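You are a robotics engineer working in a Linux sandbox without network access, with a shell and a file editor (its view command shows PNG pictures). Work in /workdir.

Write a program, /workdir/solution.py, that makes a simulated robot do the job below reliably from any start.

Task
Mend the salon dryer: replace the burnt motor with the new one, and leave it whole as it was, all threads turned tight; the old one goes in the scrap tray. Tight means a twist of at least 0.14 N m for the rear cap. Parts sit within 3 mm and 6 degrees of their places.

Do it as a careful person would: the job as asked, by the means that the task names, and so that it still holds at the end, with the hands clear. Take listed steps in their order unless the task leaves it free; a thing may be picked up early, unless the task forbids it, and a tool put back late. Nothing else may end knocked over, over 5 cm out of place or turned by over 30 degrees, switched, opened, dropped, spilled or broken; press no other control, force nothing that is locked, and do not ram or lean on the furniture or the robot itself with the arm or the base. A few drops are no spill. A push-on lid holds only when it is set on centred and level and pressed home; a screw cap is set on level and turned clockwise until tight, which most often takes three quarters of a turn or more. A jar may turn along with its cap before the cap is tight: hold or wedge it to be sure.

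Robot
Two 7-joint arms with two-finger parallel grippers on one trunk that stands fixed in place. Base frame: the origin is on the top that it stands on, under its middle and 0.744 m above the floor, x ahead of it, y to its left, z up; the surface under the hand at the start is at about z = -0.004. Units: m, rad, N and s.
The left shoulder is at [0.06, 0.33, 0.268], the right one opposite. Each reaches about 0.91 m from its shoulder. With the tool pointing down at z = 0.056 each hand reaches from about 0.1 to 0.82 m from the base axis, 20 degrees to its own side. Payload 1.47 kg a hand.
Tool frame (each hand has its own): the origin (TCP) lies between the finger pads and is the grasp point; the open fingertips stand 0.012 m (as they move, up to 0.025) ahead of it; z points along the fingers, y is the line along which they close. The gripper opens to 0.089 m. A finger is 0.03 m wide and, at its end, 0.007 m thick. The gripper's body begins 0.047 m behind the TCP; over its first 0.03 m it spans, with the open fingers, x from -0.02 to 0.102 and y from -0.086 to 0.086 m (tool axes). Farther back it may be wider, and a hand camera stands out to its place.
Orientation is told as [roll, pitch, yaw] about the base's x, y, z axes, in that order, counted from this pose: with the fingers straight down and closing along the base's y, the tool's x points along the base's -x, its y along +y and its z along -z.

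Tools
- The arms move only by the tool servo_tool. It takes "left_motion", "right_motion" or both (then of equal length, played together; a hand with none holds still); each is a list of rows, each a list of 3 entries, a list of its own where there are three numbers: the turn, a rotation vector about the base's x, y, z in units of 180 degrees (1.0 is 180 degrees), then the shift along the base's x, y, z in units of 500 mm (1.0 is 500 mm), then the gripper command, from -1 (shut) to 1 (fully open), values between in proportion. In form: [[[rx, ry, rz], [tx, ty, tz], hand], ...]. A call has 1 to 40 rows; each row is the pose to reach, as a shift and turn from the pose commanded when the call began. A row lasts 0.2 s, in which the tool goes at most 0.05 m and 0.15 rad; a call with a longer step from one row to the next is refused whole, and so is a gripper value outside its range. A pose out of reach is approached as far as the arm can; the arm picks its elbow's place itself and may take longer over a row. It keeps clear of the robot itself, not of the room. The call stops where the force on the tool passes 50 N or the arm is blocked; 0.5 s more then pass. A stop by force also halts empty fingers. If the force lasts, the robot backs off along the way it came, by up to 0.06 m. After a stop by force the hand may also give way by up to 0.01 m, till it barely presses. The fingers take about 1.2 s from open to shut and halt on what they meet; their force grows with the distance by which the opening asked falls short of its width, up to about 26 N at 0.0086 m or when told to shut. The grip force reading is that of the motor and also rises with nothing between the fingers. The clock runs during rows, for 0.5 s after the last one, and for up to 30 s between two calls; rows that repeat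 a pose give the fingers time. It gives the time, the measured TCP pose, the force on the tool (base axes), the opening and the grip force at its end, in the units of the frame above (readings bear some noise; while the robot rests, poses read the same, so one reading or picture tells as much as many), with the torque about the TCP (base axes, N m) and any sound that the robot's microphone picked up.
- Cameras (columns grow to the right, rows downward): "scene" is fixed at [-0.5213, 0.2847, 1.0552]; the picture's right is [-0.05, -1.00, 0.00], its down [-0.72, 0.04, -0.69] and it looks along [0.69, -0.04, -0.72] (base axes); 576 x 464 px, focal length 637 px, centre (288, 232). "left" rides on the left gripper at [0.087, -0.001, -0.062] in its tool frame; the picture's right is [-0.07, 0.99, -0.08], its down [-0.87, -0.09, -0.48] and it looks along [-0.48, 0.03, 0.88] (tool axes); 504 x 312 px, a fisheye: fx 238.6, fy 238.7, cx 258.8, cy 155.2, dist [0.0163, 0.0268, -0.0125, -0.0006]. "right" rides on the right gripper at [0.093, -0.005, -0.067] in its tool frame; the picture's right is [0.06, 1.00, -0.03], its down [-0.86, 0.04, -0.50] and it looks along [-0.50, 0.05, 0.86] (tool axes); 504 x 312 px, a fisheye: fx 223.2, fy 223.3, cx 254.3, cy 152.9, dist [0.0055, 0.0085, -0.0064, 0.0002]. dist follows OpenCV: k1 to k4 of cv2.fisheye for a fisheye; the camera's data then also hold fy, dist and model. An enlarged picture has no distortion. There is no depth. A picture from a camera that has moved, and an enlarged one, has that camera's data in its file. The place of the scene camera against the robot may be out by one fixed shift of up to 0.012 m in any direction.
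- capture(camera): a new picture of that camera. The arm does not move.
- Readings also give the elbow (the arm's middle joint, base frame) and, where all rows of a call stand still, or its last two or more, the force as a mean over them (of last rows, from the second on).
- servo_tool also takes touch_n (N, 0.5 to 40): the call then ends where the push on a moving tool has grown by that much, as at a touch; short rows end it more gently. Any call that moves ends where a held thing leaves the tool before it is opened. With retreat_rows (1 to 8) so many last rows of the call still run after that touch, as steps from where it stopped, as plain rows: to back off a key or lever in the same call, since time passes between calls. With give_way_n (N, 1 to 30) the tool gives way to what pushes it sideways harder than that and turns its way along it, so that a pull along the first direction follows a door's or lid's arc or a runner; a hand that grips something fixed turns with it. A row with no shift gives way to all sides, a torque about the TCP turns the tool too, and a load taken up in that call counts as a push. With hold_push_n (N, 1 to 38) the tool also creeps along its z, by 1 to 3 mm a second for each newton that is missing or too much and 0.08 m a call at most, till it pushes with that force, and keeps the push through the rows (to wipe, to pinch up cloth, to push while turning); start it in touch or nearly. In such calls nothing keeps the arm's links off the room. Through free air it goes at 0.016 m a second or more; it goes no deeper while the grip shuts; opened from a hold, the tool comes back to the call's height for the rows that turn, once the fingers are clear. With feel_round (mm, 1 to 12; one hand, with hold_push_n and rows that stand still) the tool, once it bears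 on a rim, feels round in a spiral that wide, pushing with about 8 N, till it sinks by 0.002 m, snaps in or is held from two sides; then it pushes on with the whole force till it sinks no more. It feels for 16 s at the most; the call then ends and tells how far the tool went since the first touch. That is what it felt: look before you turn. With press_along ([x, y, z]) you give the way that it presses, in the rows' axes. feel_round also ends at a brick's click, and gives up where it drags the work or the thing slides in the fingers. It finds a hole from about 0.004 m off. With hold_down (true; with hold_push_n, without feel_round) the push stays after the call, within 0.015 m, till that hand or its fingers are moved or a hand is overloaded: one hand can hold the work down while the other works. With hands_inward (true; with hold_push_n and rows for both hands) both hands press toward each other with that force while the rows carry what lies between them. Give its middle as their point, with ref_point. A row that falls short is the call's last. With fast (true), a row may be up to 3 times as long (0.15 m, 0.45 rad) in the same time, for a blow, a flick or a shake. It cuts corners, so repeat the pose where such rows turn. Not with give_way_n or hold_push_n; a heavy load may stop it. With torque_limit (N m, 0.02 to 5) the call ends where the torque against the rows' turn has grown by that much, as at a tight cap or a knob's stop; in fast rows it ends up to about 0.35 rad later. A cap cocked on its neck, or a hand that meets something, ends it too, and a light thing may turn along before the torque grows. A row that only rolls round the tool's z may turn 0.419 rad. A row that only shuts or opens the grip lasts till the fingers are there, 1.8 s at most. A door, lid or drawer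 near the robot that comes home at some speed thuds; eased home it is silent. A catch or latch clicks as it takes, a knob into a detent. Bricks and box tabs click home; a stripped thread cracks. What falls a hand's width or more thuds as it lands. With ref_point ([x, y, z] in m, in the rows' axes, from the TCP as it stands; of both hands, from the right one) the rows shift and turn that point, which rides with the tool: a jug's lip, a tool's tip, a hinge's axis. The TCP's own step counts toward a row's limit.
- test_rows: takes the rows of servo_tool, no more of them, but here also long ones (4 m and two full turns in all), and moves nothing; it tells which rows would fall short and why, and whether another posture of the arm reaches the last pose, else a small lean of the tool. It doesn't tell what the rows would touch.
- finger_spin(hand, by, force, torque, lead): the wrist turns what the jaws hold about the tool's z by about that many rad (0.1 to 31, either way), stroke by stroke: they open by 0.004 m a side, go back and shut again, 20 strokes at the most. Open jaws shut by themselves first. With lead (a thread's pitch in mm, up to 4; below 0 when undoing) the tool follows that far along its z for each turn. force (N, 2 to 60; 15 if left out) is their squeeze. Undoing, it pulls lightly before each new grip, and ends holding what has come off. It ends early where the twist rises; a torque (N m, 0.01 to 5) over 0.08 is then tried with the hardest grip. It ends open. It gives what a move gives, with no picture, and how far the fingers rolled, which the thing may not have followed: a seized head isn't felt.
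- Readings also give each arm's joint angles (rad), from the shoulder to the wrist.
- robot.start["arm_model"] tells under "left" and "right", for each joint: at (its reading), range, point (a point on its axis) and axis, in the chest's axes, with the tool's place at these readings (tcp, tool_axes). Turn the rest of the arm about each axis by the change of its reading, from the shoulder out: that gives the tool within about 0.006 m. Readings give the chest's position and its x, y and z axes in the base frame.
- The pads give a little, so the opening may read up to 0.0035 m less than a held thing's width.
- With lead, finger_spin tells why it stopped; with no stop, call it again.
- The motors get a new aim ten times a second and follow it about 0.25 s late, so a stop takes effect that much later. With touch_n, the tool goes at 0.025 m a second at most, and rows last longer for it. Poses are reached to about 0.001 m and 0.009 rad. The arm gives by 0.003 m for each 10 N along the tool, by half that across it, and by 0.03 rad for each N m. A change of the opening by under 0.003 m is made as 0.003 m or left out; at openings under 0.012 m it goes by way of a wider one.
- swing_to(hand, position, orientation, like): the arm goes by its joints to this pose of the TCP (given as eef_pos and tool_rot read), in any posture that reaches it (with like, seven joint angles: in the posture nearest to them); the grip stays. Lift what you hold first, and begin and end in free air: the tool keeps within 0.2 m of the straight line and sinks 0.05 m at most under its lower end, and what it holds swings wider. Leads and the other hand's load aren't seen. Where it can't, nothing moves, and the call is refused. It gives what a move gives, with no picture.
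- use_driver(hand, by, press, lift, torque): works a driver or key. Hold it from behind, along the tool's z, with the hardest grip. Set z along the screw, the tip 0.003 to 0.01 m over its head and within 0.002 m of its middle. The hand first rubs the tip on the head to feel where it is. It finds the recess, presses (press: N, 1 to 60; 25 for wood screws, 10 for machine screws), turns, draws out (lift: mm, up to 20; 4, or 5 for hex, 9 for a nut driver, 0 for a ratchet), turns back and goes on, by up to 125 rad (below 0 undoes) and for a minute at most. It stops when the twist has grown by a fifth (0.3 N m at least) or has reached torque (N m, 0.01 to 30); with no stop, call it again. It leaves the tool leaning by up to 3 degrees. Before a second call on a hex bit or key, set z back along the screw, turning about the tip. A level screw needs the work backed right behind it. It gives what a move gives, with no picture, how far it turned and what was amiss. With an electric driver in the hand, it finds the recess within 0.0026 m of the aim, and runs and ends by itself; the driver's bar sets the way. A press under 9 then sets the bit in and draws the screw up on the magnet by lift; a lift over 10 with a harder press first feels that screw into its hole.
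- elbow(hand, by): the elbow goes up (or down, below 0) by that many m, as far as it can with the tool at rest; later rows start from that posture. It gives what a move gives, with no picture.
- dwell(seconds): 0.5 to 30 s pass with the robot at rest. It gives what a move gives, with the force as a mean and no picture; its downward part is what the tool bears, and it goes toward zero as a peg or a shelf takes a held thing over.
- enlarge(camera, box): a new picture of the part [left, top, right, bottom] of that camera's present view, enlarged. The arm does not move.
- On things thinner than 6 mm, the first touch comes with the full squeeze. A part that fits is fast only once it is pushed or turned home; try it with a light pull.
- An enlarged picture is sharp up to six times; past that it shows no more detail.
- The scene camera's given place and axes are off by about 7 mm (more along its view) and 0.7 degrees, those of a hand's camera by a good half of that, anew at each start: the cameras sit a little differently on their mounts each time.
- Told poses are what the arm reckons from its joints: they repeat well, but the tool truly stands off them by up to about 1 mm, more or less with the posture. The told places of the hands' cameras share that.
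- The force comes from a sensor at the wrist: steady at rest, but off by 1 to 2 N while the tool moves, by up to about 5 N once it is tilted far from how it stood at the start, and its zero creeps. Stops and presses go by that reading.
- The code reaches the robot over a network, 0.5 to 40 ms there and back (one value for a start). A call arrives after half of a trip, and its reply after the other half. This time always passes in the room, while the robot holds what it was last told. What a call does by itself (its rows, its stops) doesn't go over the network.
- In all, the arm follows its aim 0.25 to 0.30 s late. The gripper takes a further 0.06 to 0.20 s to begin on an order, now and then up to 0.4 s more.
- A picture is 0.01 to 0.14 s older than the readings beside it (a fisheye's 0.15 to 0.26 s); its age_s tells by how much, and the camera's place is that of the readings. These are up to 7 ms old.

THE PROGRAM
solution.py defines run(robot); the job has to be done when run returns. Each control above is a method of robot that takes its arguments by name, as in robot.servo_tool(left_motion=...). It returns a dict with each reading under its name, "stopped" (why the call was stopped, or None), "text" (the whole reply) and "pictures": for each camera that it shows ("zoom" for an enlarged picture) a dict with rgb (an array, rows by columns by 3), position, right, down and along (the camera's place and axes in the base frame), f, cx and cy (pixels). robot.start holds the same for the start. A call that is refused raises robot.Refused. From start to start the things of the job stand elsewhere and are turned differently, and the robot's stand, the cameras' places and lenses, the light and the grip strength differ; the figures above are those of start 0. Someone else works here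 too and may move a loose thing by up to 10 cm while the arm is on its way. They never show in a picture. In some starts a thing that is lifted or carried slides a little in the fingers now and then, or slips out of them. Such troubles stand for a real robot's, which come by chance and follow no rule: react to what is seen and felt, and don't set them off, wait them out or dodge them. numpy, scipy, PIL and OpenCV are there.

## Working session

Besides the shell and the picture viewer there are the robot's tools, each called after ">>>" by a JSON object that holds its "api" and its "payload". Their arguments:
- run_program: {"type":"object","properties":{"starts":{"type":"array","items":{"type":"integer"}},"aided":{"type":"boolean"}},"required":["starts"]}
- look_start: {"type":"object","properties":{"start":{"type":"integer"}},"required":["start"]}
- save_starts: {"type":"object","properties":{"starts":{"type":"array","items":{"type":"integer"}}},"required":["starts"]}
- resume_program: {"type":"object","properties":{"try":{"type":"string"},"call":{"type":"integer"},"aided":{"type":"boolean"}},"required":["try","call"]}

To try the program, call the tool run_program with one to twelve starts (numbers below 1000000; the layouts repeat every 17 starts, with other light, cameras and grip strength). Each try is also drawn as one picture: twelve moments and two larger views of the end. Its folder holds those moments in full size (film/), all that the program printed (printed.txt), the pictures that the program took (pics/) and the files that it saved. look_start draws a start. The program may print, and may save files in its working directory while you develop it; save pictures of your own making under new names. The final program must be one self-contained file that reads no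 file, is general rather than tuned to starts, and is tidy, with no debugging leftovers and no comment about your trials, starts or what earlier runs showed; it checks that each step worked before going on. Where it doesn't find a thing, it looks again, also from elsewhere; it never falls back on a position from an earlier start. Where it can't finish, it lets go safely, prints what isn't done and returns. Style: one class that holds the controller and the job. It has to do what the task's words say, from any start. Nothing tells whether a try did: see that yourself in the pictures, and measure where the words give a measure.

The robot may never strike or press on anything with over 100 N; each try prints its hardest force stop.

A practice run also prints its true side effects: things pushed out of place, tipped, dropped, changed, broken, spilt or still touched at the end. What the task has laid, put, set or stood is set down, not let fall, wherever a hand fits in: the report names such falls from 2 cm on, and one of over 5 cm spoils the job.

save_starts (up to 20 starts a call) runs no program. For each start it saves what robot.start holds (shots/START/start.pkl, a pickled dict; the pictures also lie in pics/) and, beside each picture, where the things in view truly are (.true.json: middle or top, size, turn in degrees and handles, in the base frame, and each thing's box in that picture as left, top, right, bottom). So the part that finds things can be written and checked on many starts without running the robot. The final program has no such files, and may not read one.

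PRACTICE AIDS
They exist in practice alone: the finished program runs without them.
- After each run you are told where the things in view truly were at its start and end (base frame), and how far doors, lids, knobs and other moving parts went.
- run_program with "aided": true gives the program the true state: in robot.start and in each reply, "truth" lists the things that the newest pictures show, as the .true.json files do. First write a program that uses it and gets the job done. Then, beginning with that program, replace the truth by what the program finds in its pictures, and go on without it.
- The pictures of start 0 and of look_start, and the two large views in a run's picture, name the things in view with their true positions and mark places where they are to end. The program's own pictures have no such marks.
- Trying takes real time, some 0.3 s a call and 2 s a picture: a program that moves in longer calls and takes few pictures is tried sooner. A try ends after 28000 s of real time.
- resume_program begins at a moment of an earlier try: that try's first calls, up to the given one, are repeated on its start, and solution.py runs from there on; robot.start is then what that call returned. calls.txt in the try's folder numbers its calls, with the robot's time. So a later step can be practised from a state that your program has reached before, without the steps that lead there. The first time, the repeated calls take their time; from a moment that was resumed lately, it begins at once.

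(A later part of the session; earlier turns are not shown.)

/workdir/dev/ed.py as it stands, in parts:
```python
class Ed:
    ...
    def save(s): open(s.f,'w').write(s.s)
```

>>> {"api": "run_program", "payload": {"starts": [400,401,402,403,404,405,406,407,408,409,410,411]}}

```text
start 400: the program ran to its end; ended at 599 s after 344 calls; force stops 0; side effects: none; picture: runs/070_start400/film.png
truly, at the start (base frame, m): new motor middle [0.115, -0.006, 0.019], turned -85.0 degrees; lint filter middle [0.313, 0.145, 0.12], turned -96.0 degrees; rear cap middle [0.313, 0.145, 0.118], turned -96.0 degrees; scrap top [0.296, 0.278, 0.001], turned -126.0 degrees; salon dryer middle [0.304, 0.064, 0.055], turned -96.0 degrees; leaflet middle [0.574, 0.199, 0.126], turned -113.0 degrees; scrap tray middle [0.296, 0.278, 0.009], turned -126.0 degrees
truly, at the end (base frame, m): lint filter middle [0.313, 0.144, 0.12], turned -108.0 degrees; rear cap middle [0.313, 0.144, 0.118], turned 86.0 degrees; burnt motor middle [0.296, 0.268, 0.023], turned -37.0 degrees; scrap top [0.296, 0.278, 0.001], turned -126.0 degrees; salon dryer middle [0.304, 0.064, 0.055], turned -97.0 degrees; scrap tray middle [0.296, 0.278, 0.009], turned -126.0 degrees; leaflet middle [0.574, 0.199, 0.126], turned -113.0 degrees
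The dryer is mended.

start 401: the program ran to its end; ended at 600 s after 347 calls; force stops 0; side effects: none; picture: runs/070_start401/film.png
truly, at the start (base frame, m): new motor middle [0.218, 0.034, 0.013], turned 138.0 degrees; lint filter middle [0.336, 0.213, 0.111], turned -86.0 degrees; rear cap middle [0.336, 0.213, 0.11], turned 54.0 degrees; scrap top [0.266, 0.431, -0.005], turned -87.0 degrees; salon dryer middle [0.342, 0.134, 0.048], turned -86.0 degrees; leaflet middle [0.557, 0.277, 0.134], turned -97.0 degrees; scrap tray middle [0.266, 0.431, 0.004], turned -87.0 degrees
truly, at the end (base frame, m): lint filter middle [0.336, 0.212, 0.111], turned -86.0 degrees; rear cap middle [0.336, 0.212, 0.109], turned 170.0 degrees; burnt motor middle [0.272, 0.433, 0.017], turned -121.0 degrees; scrap top [0.266, 0.431, -0.005], turned -87.0 degrees; salon dryer middle [0.341, 0.134, 0.048], turned -86.0 degrees; leaflet middle [0.557, 0.277, 0.134], turned -97.0 degrees; scrap tray middle [0.266, 0.431, 0.004], turned -87.0 degrees
The dryer is mended.

start 402: the program ran to its end; ended at 587 s after 344 calls; force stops 0; side effects: none; picture: runs/070_start402/film.png
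truly, at the start (base frame, m): new motor middle [0.383, 0.165, 0.021], turned -89.0 degrees; lint filter middle [0.323, 0.078, 0.121], turned -141.0 degrees; rear cap middle [0.323, 0.078, 0.121], turned 27.0 degrees; scrap top [0.335, 0.241, 0.002], turned -141.0 degrees; salon dryer middle [0.26, 0.027, 0.056], turned -141.0 degrees; scrap tray middle [0.335, 0.241, 0.011], turned -141.0 degrees; leaflet middle [0.571, -0.074, 0.142], turned -140.0 degrees
truly, at the end (base frame, m): lint filter middle [0.323, 0.077, 0.121], turned -142.0 degrees; rear cap middle [0.323, 0.077, 0.119], turned -89.0 degrees; burnt motor middle [0.34, 0.245, 0.025], turned -94.0 degrees; scrap top [0.335, 0.241, 0.002], turned -141.0 degrees; salon dryer middle [0.26, 0.028, 0.056], turned -142.0 degrees; scrap tray middle [0.335, 0.241, 0.011], turned -141.0 degrees; leaflet middle [0.571, -0.074, 0.142], turned -140.0 degrees
The dryer is mended.

start 403: the program ran to its end; ended at 658 s after 384 calls; force stops 0; side effects: none; picture: runs/070_start403/film.png
truly, at the start (base frame, m): new motor middle [0.277, 0.29, 0.017], turned -131.0 degrees; lint filter middle [0.363, 0.139, 0.111], turned -130.0 degrees; rear cap middle [0.363, 0.139, 0.109], turned -130.0 degrees; scrap top [0.475, 0.294, 0.0], turned -129.0 degrees; leaflet middle [0.553, -0.046, 0.137], turned -131.0 degrees; salon dryer middle [0.315, 0.081, 0.05], turned -130.0 degrees; scrap tray middle [0.475, 0.294, 0.008], turned -129.0 degrees
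truly, at the end (base frame, m): lint filter middle [0.364, 0.138, 0.111], turned -130.0 degrees; rear cap middle [0.364, 0.138, 0.109], turned 136.0 degrees; burnt motor middle [0.477, 0.291, 0.021], turned -47.0 degrees; scrap top [0.475, 0.294, 0.0], turned -129.0 degrees; salon dryer middle [0.315, 0.081, 0.05], turned -131.0 degrees; leaflet middle [0.553, -0.046, 0.137], turned -131.0 degrees; scrap tray middle [0.475, 0.294, 0.008], turned -129.0 degrees
Setback: stopped in row 11 (left hand): the held thing left the tool; the commanded pose is now the measured one
Setback: stopped in row 3 (left hand): the held thing left the tool; the commanded pose is now the measured one
The dryer is mended.

start 404: the program ran to its end; ended at 588 s after 347 calls; force stops 0; side effects: none; picture: runs/070_start404/film.png
truly, at the start (base frame, m): new motor middle [0.015, 0.188, 0.014], turned 25.0 degrees; lint filter middle [0.324, 0.128, 0.108], turned -136.0 degrees; rear cap middle [0.324, 0.128, 0.108], turned 32.0 degrees; scrap top [0.378, 0.291, -0.003], turned -133.0 degrees; leaflet middle [0.465, 0.025, 0.123], turned -140.0 degrees; salon dryer middle [0.27, 0.075, 0.048], turned -136.0 degrees; scrap tray middle [0.378, 0.291, 0.006], turned -133.0 degrees
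truly, at the end (base frame, m): lint filter middle [0.324, 0.127, 0.108], turned -147.0 degrees; rear cap middle [0.324, 0.128, 0.107], turned 173.0 degrees; burnt motor middle [0.384, 0.292, 0.018], turned 176.0 degrees; scrap top [0.378, 0.291, -0.003], turned -133.0 degrees; salon dryer middle [0.269, 0.075, 0.048], turned -136.0 degrees; leaflet middle [0.465, 0.025, 0.123], turned -140.0 degrees; scrap tray middle [0.378, 0.291, 0.006], turned -133.0 degrees
The dryer is mended.

start 405: the program ran to its end; ended at 601 s after 352 calls; force stops 0; side effects: none; picture: runs/070_start405/film.png
truly, at the start (base frame, m): new motor middle [0.353, -0.027, 0.018], turned 27.0 degrees; lint filter middle [0.248, 0.055, 0.113], turned -135.0 degrees; rear cap middle [0.248, 0.055, 0.112], turned 21.0 degrees; scrap top [0.314, 0.257, 0.001], turned -168.0 degrees; scrap tray middle [0.314, 0.257, 0.01], turned -168.0 degrees; leaflet middle [0.457, -0.119, 0.121], turned -133.0 degrees; salon dryer middle [0.194, 0.001, 0.052], turned -135.0 degrees
truly, at the end (base frame, m): lint filter middle [0.248, 0.054, 0.113], turned -135.0 degrees; rear cap middle [0.248, 0.055, 0.111], turned -73.0 degrees; burnt motor middle [0.317, 0.256, 0.022], turned -150.0 degrees; scrap top [0.314, 0.257, 0.001], turned -168.0 degrees; salon dryer middle [0.194, 0.001, 0.052], turned -136.0 degrees; leaflet middle [0.457, -0.119, 0.121], turned -133.0 degrees; scrap tray middle [0.314, 0.257, 0.01], turned -168.0 degrees
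The dryer is mended.

start 406: the program ran to its end; ended at 576 s after 343 calls; force stops 0; side effects: none; picture: runs/070_start406/film.png
truly, at the start (base frame, m): new motor middle [0.104, 0.1, 0.016], turned 33.0 degrees; lint filter middle [0.325, 0.114, 0.11], turned -139.0 degrees; rear cap middle [0.325, 0.114, 0.109], turned -11.0 degrees; scrap top [0.345, 0.294, -0.001], turned -83.0 degrees; salon dryer middle [0.268, 0.065, 0.05], turned -139.0 degrees; leaflet middle [0.471, -0.102, 0.123], turned -145.0 degrees; scrap tray middle [0.345, 0.294, 0.008], turned -83.0 degrees
truly, at the end (base frame, m): lint filter middle [0.325, 0.113, 0.11], turned -126.0 degrees; rear cap middle [0.325, 0.114, 0.108], turned 106.0 degrees; burnt motor middle [0.349, 0.299, 0.02], turned -89.0 degrees; scrap top [0.345, 0.294, -0.001], turned -83.0 degrees; salon dryer middle [0.268, 0.064, 0.05], turned -139.0 degrees; leaflet middle [0.471, -0.102, 0.123], turned -145.0 degrees; scrap tray middle [0.345, 0.294, 0.008], turned -83.0 degrees
The dryer is mended.

start 407: the program ran to its end; ended at 619 s after 363 calls; force stops 0; side effects: none; picture: runs/070_start407/film.png
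truly, at the start (base frame, m): new motor middle [0.012, 0.199, 0.021], turned -126.0 degrees; lint filter middle [0.234, 0.199, 0.119], turned -88.0 degrees; rear cap middle [0.234, 0.199, 0.119], turned 88.0 degrees; scrap top [0.275, 0.366, 0.002], turned -84.0 degrees; leaflet middle [0.533, 0.109, 0.126], turned -91.0 degrees; salon dryer middle [0.237, 0.12, 0.056], turned -88.0 degrees; scrap tray middle [0.275, 0.366, 0.011], turned -84.0 degrees
truly, at the end (base frame, m): lint filter middle [0.235, 0.199, 0.12], turned -88.0 degrees; rear cap middle [0.235, 0.199, 0.118], turned -51.0 degrees; burnt motor middle [0.277, 0.362, 0.025], turned -170.0 degrees; scrap top [0.275, 0.366, 0.002], turned -84.0 degrees; salon dryer middle [0.237, 0.119, 0.056], turned -88.0 degrees; scrap tray middle [0.275, 0.366, 0.011], turned -84.0 degrees; leaflet middle [0.533, 0.109, 0.126], turned -91.0 degrees
The dryer is mended.

start 408: the program ran to its end; ended at 579 s after 340 calls; force stops 0; side effects: none; picture: runs/070_start408/film.png
truly, at the start (base frame, m): new motor middle [0.321, 0.059, 0.018], turned -73.0 degrees; lint filter middle [0.247, 0.111, 0.117], turned -133.0 degrees; rear cap middle [0.247, 0.111, 0.116], turned -46.0 degrees; scrap top [0.234, 0.308, 0.0], turned -78.0 degrees; leaflet middle [0.495, 0.006, 0.139], turned -134.0 degrees; salon dryer middle [0.192, 0.053, 0.054], turned -133.0 degrees
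truly, at the end (base frame, m): lint filter middle [0.247, 0.11, 0.118], turned -145.0 degrees; rear cap middle [0.247, 0.111, 0.116], turned -128.0 degrees; burnt motor middle [0.248, 0.307, 0.022], turned -173.0 degrees; scrap top [0.234, 0.308, 0.0], turned -78.0 degrees; salon dryer middle [0.192, 0.053, 0.054], turned -134.0 degrees; leaflet middle [0.495, 0.006, 0.139], turned -134.0 degrees; scrap tray middle [0.234, 0.308, 0.009], turned -78.0 degrees
The dryer is mended.

start 409: the program ran to its end; ended at 571 s after 341 calls; force stops 0; side effects: none; picture: runs/070_start409/film.png
truly, at the start (base frame, m): new motor middle [0.107, 0.205, 0.018], turned 12.0 degrees; lint filter middle [0.313, 0.25, 0.113], turned -86.0 degrees; rear cap middle [0.313, 0.25, 0.112], turned 6.0 degrees; scrap top [0.192, 0.321, 0.001], turned -82.0 degrees; leaflet middle [0.551, 0.165, 0.13], turned -97.0 degrees; salon dryer middle [0.318, 0.174, 0.052], turned -86.0 degrees; scrap tray middle [0.192, 0.321, 0.008], turned -82.0 degrees
truly, at the end (base frame, m): lint filter middle [0.314, 0.25, 0.113], turned -98.0 degrees; rear cap middle [0.314, 0.25, 0.111], turned 160.0 degrees; burnt motor middle [0.198, 0.316, 0.022], turned -145.0 degrees; scrap top [0.192, 0.321, 0.001], turned -82.0 degrees; salon dryer middle [0.318, 0.174, 0.052], turned -87.0 degrees; leaflet middle [0.551, 0.165, 0.13], turned -97.0 degrees; scrap tray middle [0.192, 0.321, 0.008], turned -82.0 degrees
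The dryer is mended.

start 410: the program ran to its end; ended at 598 s after 348 calls; force stops 0; side effects: none; picture: runs/070_start410/film.png
truly, at the start (base frame, m): new motor middle [0.233, 0.208, 0.02], turned -109.0 degrees; lint filter middle [0.322, 0.18, 0.12], turned -93.0 degrees; rear cap middle [0.322, 0.18, 0.118], turned -93.0 degrees; scrap top [0.24, 0.346, 0.001], turned -43.0 degrees; salon dryer middle [0.317, 0.099, 0.055], turned -93.0 degrees; leaflet middle [0.56, 0.103, 0.133], turned -102.0 degrees; scrap tray middle [0.24, 0.346, 0.011], turned -43.0 degrees
truly, at the end (base frame, m): lint filter middle [0.323, 0.179, 0.12], turned -94.0 degrees; rear cap middle [0.323, 0.18, 0.118], turned 98.0 degrees; burnt motor middle [0.248, 0.342, 0.024], turned -143.0 degrees; scrap top [0.24, 0.346, 0.001], turned -43.0 degrees; salon dryer middle [0.317, 0.099, 0.055], turned -94.0 degrees; leaflet middle [0.56, 0.103, 0.133], turned -102.0 degrees; scrap tray middle [0.24, 0.346, 0.011], turned -43.0 degrees
The dryer is mended.

start 411: the program ran to its end; ended at 586 s after 343 calls; force stops 0; side effects: none; picture: runs/070_start411/film.png
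truly, at the start (base frame, m): new motor middle [0.226, 0.195, 0.014], turned 29.0 degrees; lint filter middle [0.356, 0.145, 0.109], turned -128.0 degrees; rear cap middle [0.356, 0.145, 0.108], turned -10.0 degrees; scrap top [0.274, 0.311, -0.003], turned -120.0 degrees; leaflet middle [0.514, -0.002, 0.131], turned -139.0 degrees; salon dryer middle [0.309, 0.085, 0.048], turned -128.0 degrees; scrap tray middle [0.274, 0.311, 0.005], turned -120.0 degrees
truly, at the end (base frame, m): lint filter middle [0.357, 0.144, 0.109], turned -129.0 degrees; rear cap middle [0.356, 0.144, 0.107], turned 148.0 degrees; burnt motor middle [0.279, 0.317, 0.018], turned -69.0 degrees; scrap top [0.274, 0.311, -0.003], turned -120.0 degrees; salon dryer middle [0.308, 0.085, 0.048], turned -129.0 degrees; leaflet middle [0.514, -0.002, 0.131], turned -139.0 degrees; scrap tray middle [0.274, 0.311, 0.005], turned -120.0 degrees
The dryer is mended.
```

```bash
cd /workdir && cat > dev/p42.py <<'EOF'
import glob,sys,numpy as np,cv2
from PIL import Image
T=[]
for d in sorted(glob.glob(f'runs/{sys.argv[1]}_*')):
    z=sorted(glob.glob(d+'/pics/*zoom*.png'))
    if len(z)<11: continue
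    t=[cv2.resize(np.array(Image.open(z[i]).convert('RGB')),(115,115)) for i in (-11,-6,-1)]
    t=np.ascontiguousarray(np.hstack(t)); cv2.putText(t,d[-3:],(2,12),0,0.45,(255,255,0)); T.append(t)
while len(T)%4: T.append(T[0]*0)
Image.fromarray(np.vstack([np.hstack(T[i:i+4]) for i in range(0,len(T),4)])).save('/tmp/a.png')
EOF
python dev/p42.py 070
```

```text
(no output)
```

View /tmp/a.png

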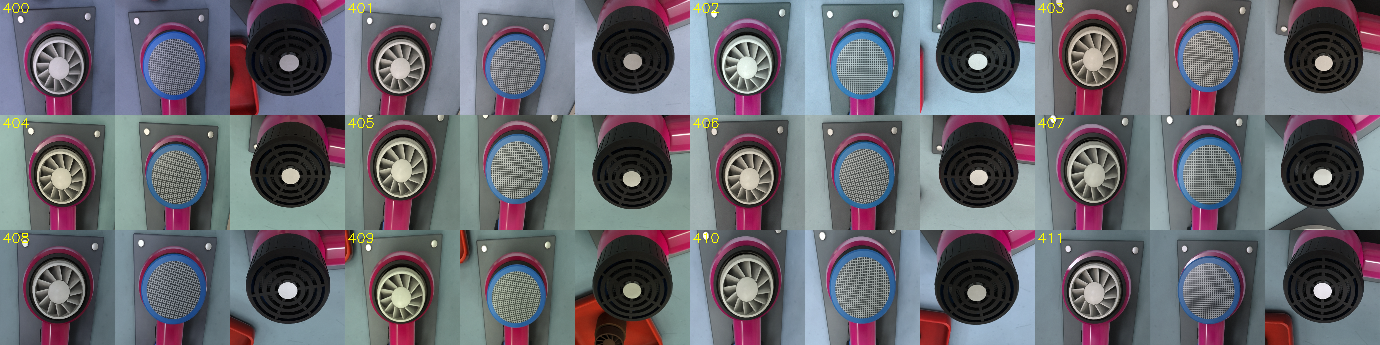

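View /workdir/runs/070_start403/film.png

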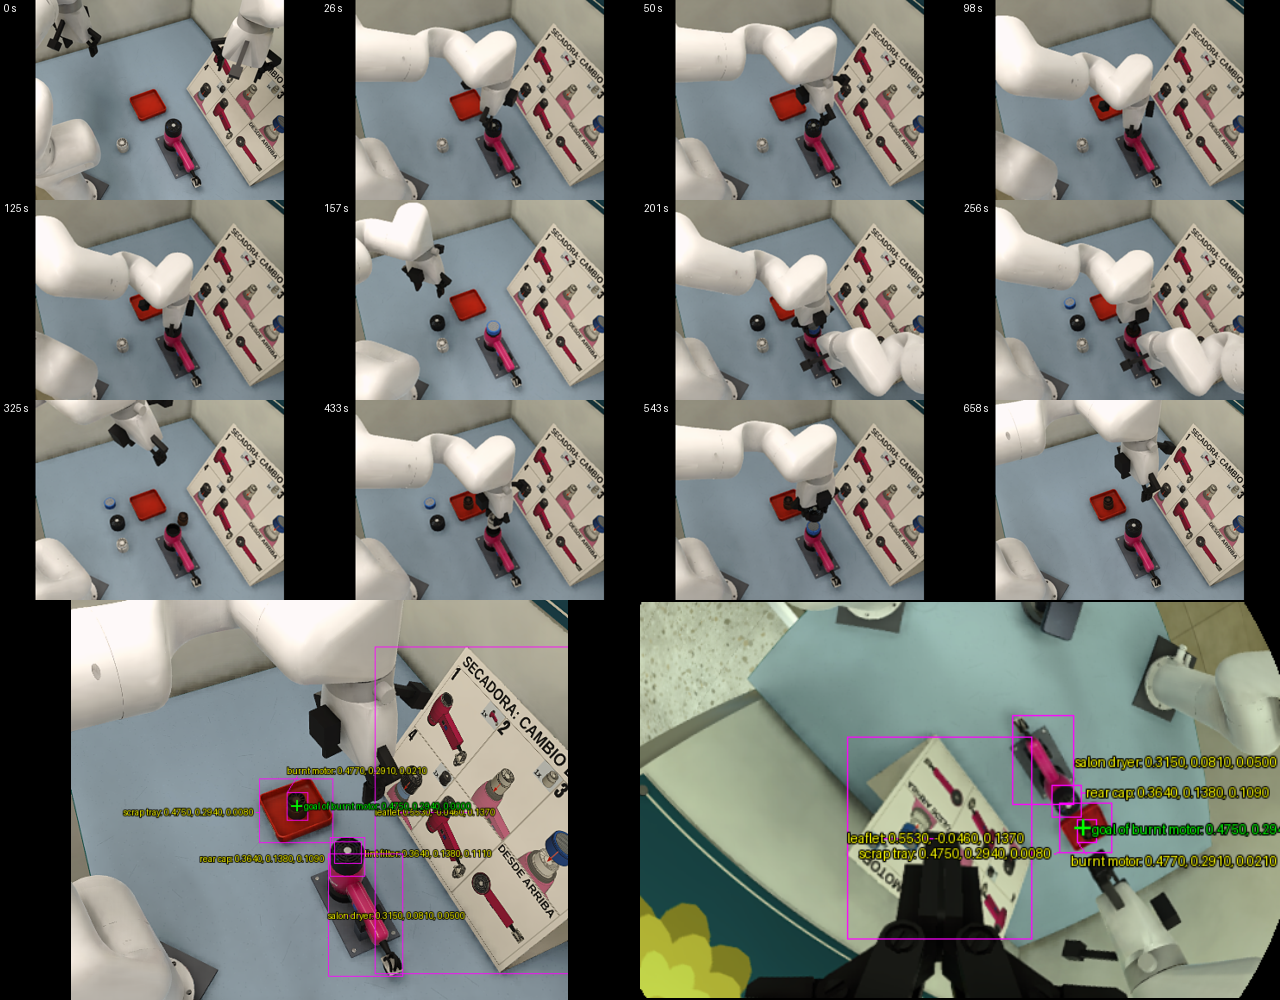

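>>> {"api": "run_program", "payload": {"starts": [412,413,414,415,416,5021,7338,19004,23457,88120,150033,640981]}}

```text
start 412: the program ran to its end; ended at 620 s after 370 calls; force stops 0; side effects: none; picture: runs/071_start412/film.png
truly, at the start (base frame, m): new motor middle [0.186, 0.085, 0.014], turned 172.0 degrees; lint filter middle [0.347, 0.214, 0.111], turned -90.0 degrees; rear cap middle [0.347, 0.214, 0.11], turned 43.0 degrees; scrap top [0.241, 0.384, -0.005], turned -119.0 degrees; salon dryer middle [0.347, 0.135, 0.048], turned -90.0 degrees; leaflet middle [0.601, 0.088, 0.13], turned -94.0 degrees; scrap tray middle [0.241, 0.384, 0.003], turned -119.0 degrees
truly, at the end (base frame, m): lint filter middle [0.348, 0.214, 0.111], turned -50.0 degrees; rear cap middle [0.348, 0.214, 0.109], turned -13.0 degrees; burnt motor middle [0.246, 0.387, 0.017], turned -127.0 degrees; scrap top [0.241, 0.384, -0.005], turned -119.0 degrees; salon dryer middle [0.347, 0.135, 0.048], turned -91.0 degrees; leaflet middle [0.601, 0.088, 0.13], turned -94.0 degrees; scrap tray middle [0.241, 0.384, 0.003], turned -119.0 degrees
The dryer is mended.

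start 413: the program ran to its end; ended at 614 s after 362 calls; force stops 0; side effects: none; picture: runs/071_start413/film.png
truly, at the start (base frame, m): new motor middle [0.076, 0.135, 0.017], turned -68.0 degrees; lint filter middle [0.292, 0.141, 0.117], turned -130.0 degrees; rear cap middle [0.292, 0.141, 0.116], turned -12.0 degrees; scrap top [0.272, 0.315, -0.001], turned -123.0 degrees; leaflet middle [0.474, 0.039, 0.133], turned -143.0 degrees; salon dryer middle [0.24, 0.08, 0.053], turned -130.0 degrees; scrap tray middle [0.272, 0.315, 0.008], turned -123.0 degrees
truly, at the end (base frame, m): lint filter middle [0.292, 0.139, 0.117], turned -131.0 degrees; rear cap middle [0.292, 0.14, 0.115], turned 77.0 degrees; burnt motor middle [0.277, 0.316, 0.021], turned -71.0 degrees; scrap top [0.272, 0.315, -0.001], turned -123.0 degrees; salon dryer middle [0.24, 0.08, 0.053], turned -131.0 degrees; leaflet middle [0.474, 0.039, 0.133], turned -143.0 degrees; scrap tray middle [0.272, 0.315, 0.008], turned -123.0 degrees
The dryer is mended.

start 414: the program ran to its end; ended at 569 s after 342 calls; force stops 0; side effects: none; picture: runs/071_start414/film.png
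truly, at the start (base frame, m): new motor middle [0.036, 0.107, 0.012], turned 162.0 degrees; lint filter middle [0.323, 0.16, 0.107], turned -129.0 degrees; rear cap middle [0.323, 0.16, 0.106], turned -129.0 degrees; scrap top [0.267, 0.302, -0.005], turned -119.0 degrees; leaflet middle [0.454, -0.052, 0.128], turned -109.0 degrees; salon dryer middle [0.275, 0.101, 0.046], turned -129.0 degrees; scrap tray middle [0.267, 0.302, 0.004], turned -119.0 degrees
truly, at the end (base frame, m): lint filter middle [0.324, 0.159, 0.107], turned -121.0 degrees; rear cap middle [0.324, 0.16, 0.106], turned 92.0 degrees; burnt motor middle [0.264, 0.31, 0.016], turned -138.0 degrees; scrap top [0.267, 0.302, -0.005], turned -119.0 degrees; salon dryer middle [0.275, 0.101, 0.046], turned -130.0 degrees; leaflet middle [0.454, -0.052, 0.128], turned -109.0 degrees; scrap tray middle [0.267, 0.302, 0.004], turned -119.0 degrees
The dryer is mended.

start 415: the program ran to its end; ended at 595 s after 343 calls; force stops 0; side effects: none; picture: runs/071_start415/film.png
truly, at the start (base frame, m): new motor middle [0.327, 0.182, 0.016], turned 70.0 degrees; lint filter middle [0.291, 0.073, 0.117], turned -132.0 degrees; rear cap middle [0.291, 0.073, 0.116], turned 36.0 degrees; scrap top [0.442, 0.25, -0.002], turned -133.0 degrees; leaflet middle [0.507, -0.035, 0.13], turned -139.0 degrees; scrap tray middle [0.442, 0.25, 0.006], turned -133.0 degrees; salon dryer middle [0.237, 0.013, 0.052], turned -132.0 degrees
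truly, at the end (base frame, m): lint filter middle [0.291, 0.072, 0.117], turned -132.0 degrees; rear cap middle [0.291, 0.073, 0.115], turned 171.0 degrees; burnt motor middle [0.443, 0.259, 0.02], turned 170.0 degrees; scrap top [0.442, 0.25, -0.002], turned -133.0 degrees; salon dryer middle [0.237, 0.013, 0.052], turned -133.0 degrees; leaflet middle [0.507, -0.035, 0.13], turned -139.0 degrees; scrap tray middle [0.442, 0.25, 0.006], turned -133.0 degrees
The dryer is mended.

start 416: the program ran to its end; ended at 635 s after 387 calls; force stops 0; side effects: none; picture: runs/071_start416/film.png
truly, at the start (base frame, m): new motor middle [0.197, 0.164, 0.017], turned -65.0 degrees; lint filter middle [0.314, 0.082, 0.111], turned -133.0 degrees; rear cap middle [0.314, 0.082, 0.11], turned -133.0 degrees; scrap top [0.389, 0.249, 0.0], turned -116.0 degrees; leaflet middle [0.541, -0.043, 0.133], turned -124.0 degrees; salon dryer middle [0.262, 0.027, 0.051], turned -133.0 degrees; scrap tray middle [0.389, 0.249, 0.009], turned -116.0 degrees
truly, at the end (base frame, m): lint filter middle [0.315, 0.082, 0.112], turned -122.0 degrees; rear cap middle [0.314, 0.082, 0.11], turned 143.0 degrees; burnt motor middle [0.391, 0.248, 0.022], turned -169.0 degrees; scrap top [0.389, 0.249, 0.0], turned -116.0 degrees; salon dryer middle [0.262, 0.027, 0.051], turned -134.0 degrees; leaflet middle [0.541, -0.043, 0.133], turned -124.0 degrees; scrap tray middle [0.389, 0.249, 0.009], turned -116.0 degrees
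Setback: stopped in row 5 (left hand): the held thing left the tool; the commanded pose is now the measured one
The dryer is mended.

start 5021: the program ran to its end; ended at 607 s after 358 calls; force stops 0; side effects: none; picture: runs/071_start5021/film.png
truly, at the start (base frame, m): new motor middle [0.036, 0.107, 0.012], turned 162.0 degrees; lint filter middle [0.323, 0.16, 0.107], turned -129.0 degrees; rear cap middle [0.323, 0.16, 0.106], turned -129.0 degrees; scrap top [0.267, 0.302, -0.005], turned -119.0 degrees; leaflet middle [0.454, -0.052, 0.128], turned -109.0 degrees; salon dryer middle [0.275, 0.101, 0.046], turned -129.0 degrees; scrap tray middle [0.267, 0.302, 0.004], turned -119.0 degrees
truly, at the end (base frame, m): lint filter middle [0.324, 0.159, 0.108], turned -130.0 degrees; rear cap middle [0.324, 0.16, 0.106], turned 52.0 degrees; burnt motor middle [0.271, 0.303, 0.016], turned -155.0 degrees; scrap top [0.267, 0.302, -0.005], turned -119.0 degrees; salon dryer middle [0.275, 0.101, 0.046], turned -130.0 degrees; leaflet middle [0.454, -0.052, 0.128], turned -109.0 degrees; scrap tray middle [0.267, 0.302, 0.004], turned -119.0 degrees
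The dryer is mended.

start 7338: the program ran to its end; ended at 585 s after 344 calls; force stops 0; side effects: none; picture: runs/071_start7338/film.png
truly, at the start (base frame, m): new motor middle [0.383, 0.164, 0.021], turned -89.0 degrees; lint filter middle [0.323, 0.078, 0.121], turned -141.0 degrees; rear cap middle [0.323, 0.078, 0.121], turned 27.0 degrees; scrap top [0.335, 0.241, 0.002], turned -141.0 degrees; leaflet middle [0.571, -0.074, 0.142], turned -140.0 degrees; salon dryer middle [0.26, 0.027, 0.056], turned -141.0 degrees; scrap tray middle [0.335, 0.241, 0.011], turned -141.0 degrees
truly, at the end (base frame, m): lint filter middle [0.323, 0.077, 0.121], turned -142.0 degrees; rear cap middle [0.323, 0.077, 0.119], turned -90.0 degrees; burnt motor middle [0.338, 0.243, 0.025], turned -82.0 degrees; scrap top [0.335, 0.241, 0.002], turned -141.0 degrees; salon dryer middle [0.26, 0.027, 0.056], turned -142.0 degrees; scrap tray middle [0.335, 0.241, 0.011], turned -141.0 degrees; leaflet middle [0.571, -0.074, 0.142], turned -140.0 degrees
The dryer is mended.

start 19004: the program ran to its end; ended at 585 s after 344 calls; force stops 0; side effects: none; picture: runs/071_start19004/film.png
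truly, at the start (base frame, m): new motor middle [0.104, 0.1, 0.016], turned 33.0 degrees; lint filter middle [0.325, 0.114, 0.11], turned -139.0 degrees; rear cap middle [0.325, 0.114, 0.109], turned -11.0 degrees; scrap top [0.345, 0.294, -0.001], turned -83.0 degrees; salon dryer middle [0.268, 0.065, 0.05], turned -139.0 degrees; leaflet middle [0.471, -0.109, 0.123], turned -145.0 degrees; scrap tray middle [0.345, 0.294, 0.008], turned -83.0 degrees
truly, at the end (base frame, m): lint filter middle [0.325, 0.114, 0.11], turned -127.0 degrees; rear cap middle [0.325, 0.114, 0.108], turned 105.0 degrees; burnt motor middle [0.342, 0.299, 0.02], turned -79.0 degrees; scrap top [0.345, 0.294, -0.001], turned -83.0 degrees; salon dryer middle [0.268, 0.065, 0.05], turned -139.0 degrees; leaflet middle [0.471, -0.109, 0.123], turned -145.0 degrees; scrap tray middle [0.345, 0.294, 0.008], turned -83.0 degrees
The dryer is mended.

start 23457: the program ran to its end; ended at 595 s after 354 calls; force stops 0; side effects: none; picture: runs/071_start23457/film.png
truly, at the start (base frame, m): new motor middle [0.353, -0.027, 0.018], turned 27.0 degrees; lint filter middle [0.248, 0.055, 0.113], turned -135.0 degrees; rear cap middle [0.248, 0.055, 0.112], turned 21.0 degrees; scrap top [0.314, 0.257, 0.001], turned -168.0 degrees; leaflet middle [0.457, -0.119, 0.121], turned -133.0 degrees; salon dryer middle [0.194, 0.001, 0.052], turned -135.0 degrees; scrap tray middle [0.314, 0.257, 0.01], turned -168.0 degrees
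truly, at the end (base frame, m): lint filter middle [0.249, 0.055, 0.113], turned -135.0 degrees; rear cap middle [0.248, 0.055, 0.111], turned -73.0 degrees; burnt motor middle [0.317, 0.258, 0.022], turned -160.0 degrees; scrap top [0.314, 0.257, 0.001], turned -168.0 degrees; salon dryer middle [0.194, 0.001, 0.052], turned -136.0 degrees; leaflet middle [0.457, -0.119, 0.121], turned -133.0 degrees; scrap tray middle [0.314, 0.257, 0.01], turned -168.0 degrees
The dryer is mended.

start 88120: the program ran to its end; ended at 607 s after 351 calls; force stops 0; side effects: none; picture: runs/071_start88120/film.png
truly, at the start (base frame, m): new motor middle [0.115, -0.006, 0.019], turned -85.0 degrees; lint filter middle [0.313, 0.145, 0.12], turned -96.0 degrees; rear cap middle [0.313, 0.145, 0.118], turned -96.0 degrees; scrap top [0.296, 0.278, 0.001], turned -126.0 degrees; scrap tray middle [0.296, 0.278, 0.009], turned -126.0 degrees; leaflet middle [0.574, 0.199, 0.126], turned -113.0 degrees; salon dryer middle [0.304, 0.064, 0.055], turned -96.0 degrees
truly, at the end (base frame, m): lint filter middle [0.313, 0.145, 0.12], turned -96.0 degrees; rear cap middle [0.313, 0.145, 0.118], turned 95.0 degrees; burnt motor middle [0.295, 0.276, 0.023], turned 8.0 degrees; scrap top [0.296, 0.278, 0.001], turned -126.0 degrees; salon dryer middle [0.304, 0.064, 0.055], turned -96.0 degrees; scrap tray middle [0.296, 0.278, 0.009], turned -126.0 degrees; leaflet middle [0.574, 0.199, 0.126], turned -113.0 degrees
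The dryer is mended.

start 150033: the program ran to its end; ended at 576 s after 337 calls; force stops 0; side effects: none; picture: runs/071_start150033/film.png
truly, at the start (base frame, m): new motor middle [0.197, 0.164, 0.017], turned -65.0 degrees; lint filter middle [0.314, 0.082, 0.111], turned -133.0 degrees; rear cap middle [0.314, 0.082, 0.11], turned -133.0 degrees; scrap top [0.389, 0.249, 0.0], turned -116.0 degrees; leaflet middle [0.541, -0.043, 0.133], turned -124.0 degrees; scrap tray middle [0.389, 0.249, 0.009], turned -116.0 degrees; salon dryer middle [0.262, 0.027, 0.051], turned -133.0 degrees
truly, at the end (base frame, m): lint filter middle [0.315, 0.082, 0.112], turned -147.0 degrees; rear cap middle [0.314, 0.082, 0.11], turned 148.0 degrees; burnt motor middle [0.387, 0.247, 0.022], turned -172.0 degrees; scrap top [0.389, 0.249, 0.0], turned -116.0 degrees; salon dryer middle [0.262, 0.027, 0.051], turned -134.0 degrees; leaflet middle [0.541, -0.043, 0.133], turned -124.0 degrees; scrap tray middle [0.389, 0.249, 0.009], turned -116.0 degrees
The dryer is mended.

start 640981: the program ran to its end; ended at 603 s after 348 calls; force stops 0; side effects: none; picture: runs/071_start640981/film.png
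truly, at the start (base frame, m): new motor middle [0.015, 0.188, 0.014], turned 25.0 degrees; lint filter middle [0.324, 0.128, 0.108], turned -136.0 degrees; rear cap middle [0.324, 0.128, 0.108], turned 32.0 degrees; scrap top [0.378, 0.291, -0.003], turned -133.0 degrees; leaflet middle [0.465, 0.025, 0.123], turned -140.0 degrees; salon dryer middle [0.27, 0.075, 0.048], turned -136.0 degrees; scrap tray middle [0.378, 0.291, 0.006], turned -133.0 degrees
truly, at the end (base frame, m): lint filter middle [0.324, 0.127, 0.108], turned -159.0 degrees; rear cap middle [0.324, 0.128, 0.107], turned 172.0 degrees; burnt motor middle [0.38, 0.293, 0.018], turned 176.0 degrees; scrap top [0.378, 0.291, -0.003], turned -133.0 degrees; salon dryer middle [0.269, 0.075, 0.048], turned -136.0 degrees; leaflet middle [0.465, 0.025, 0.123], turned -140.0 degrees; scrap tray middle [0.378, 0.291, 0.006], turned -133.0 degrees
The dryer is mended.
```

```bash
cd /workdir && python dev/p42.py 071; cmp solution.py src/main.py && cmp solution.py runs/071_start412/solution.py && echo same; cat runs/07[01]_*/printed.txt | sort | uniq -c | cut -c1-160
```

```text
same
      1 Setback: stopped in row 11 (left hand): the held thing left the tool; the commanded pose is now the measured one
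      1 Setback: stopped in row 3 (left hand): the held thing left the tool; the commanded pose is now the measured one
      1 Setback: stopped in row 5 (left hand): the held thing left the tool; the commanded pose is now the measured one
     24 The dryer is mended.
```

View /tmp/a.png

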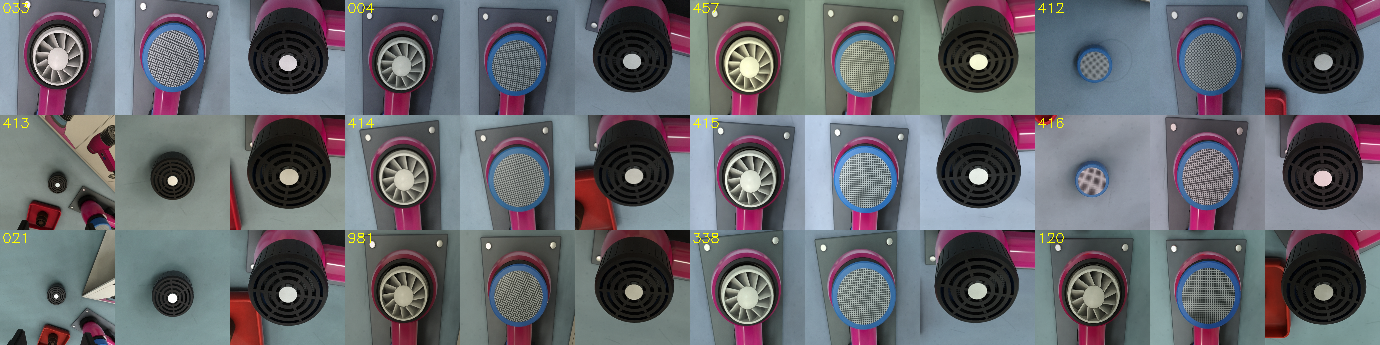

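View /workdir/runs/071_start416/film.png

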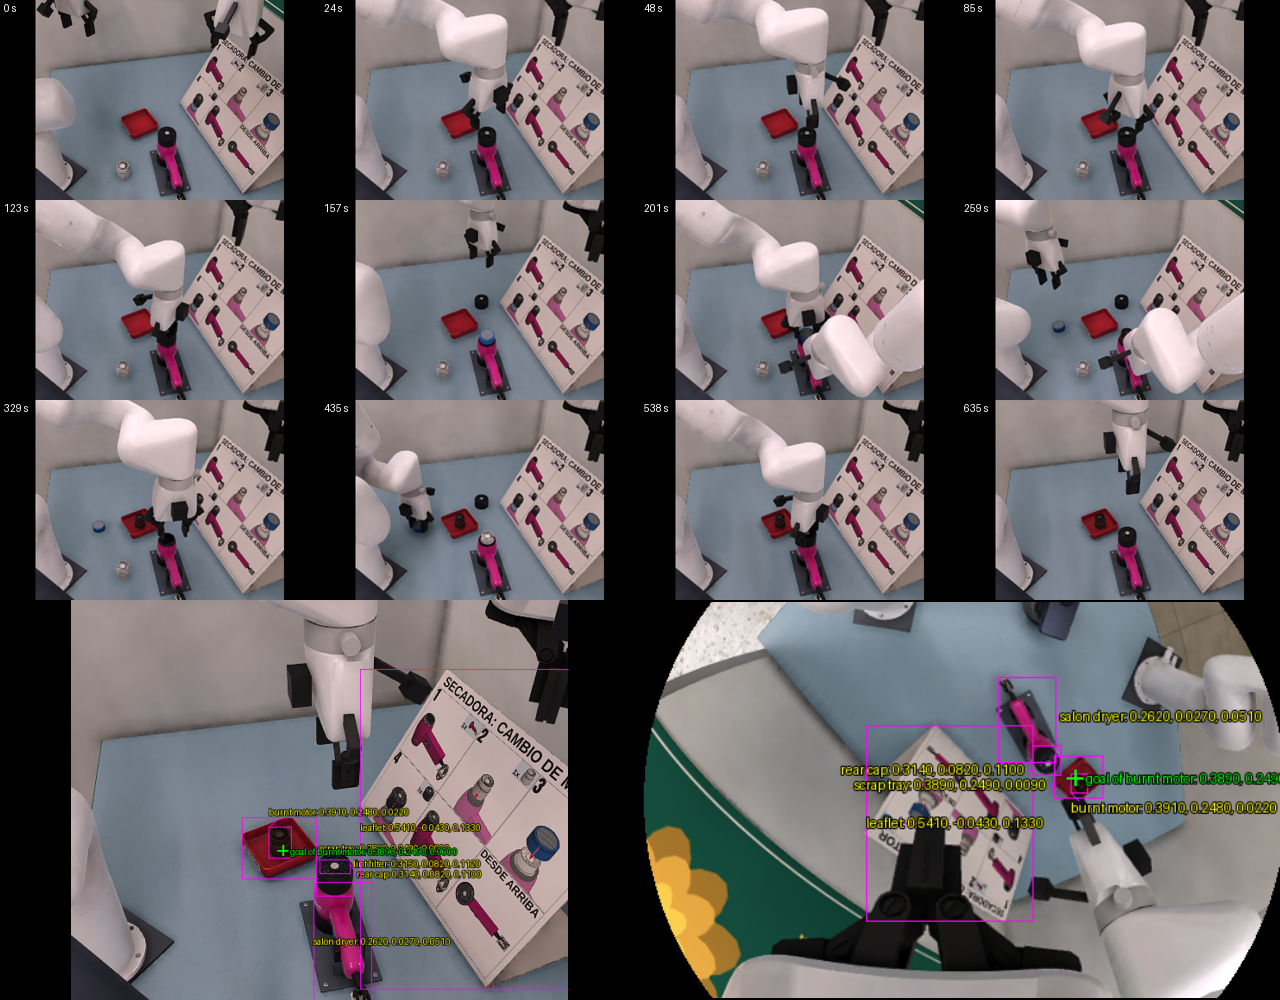

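```bash
cd /workdir && python - <<'EOF'
import glob,numpy as np,cv2
from PIL import Image
R=[]
for s in (412,413,5021):
    z=sorted(glob.glob(f'runs/071_start{s}/pics/*zoom*.png'))[-24:-10]
    R.append(np.hstack([cv2.resize(np.array(Image.open(f).convert('RGB')),(90,90)) for f in z]))
Image.fromarray(np.vstack(R)).save('/tmp/b.png')
EOF
```

```text
(no output)
```

View /tmp/b.png

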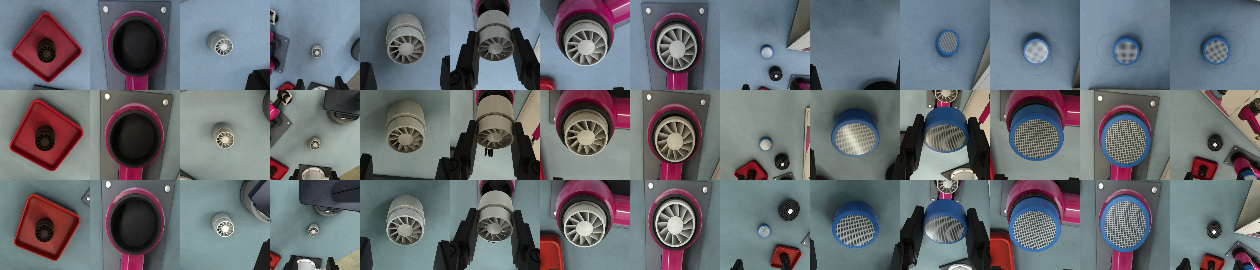

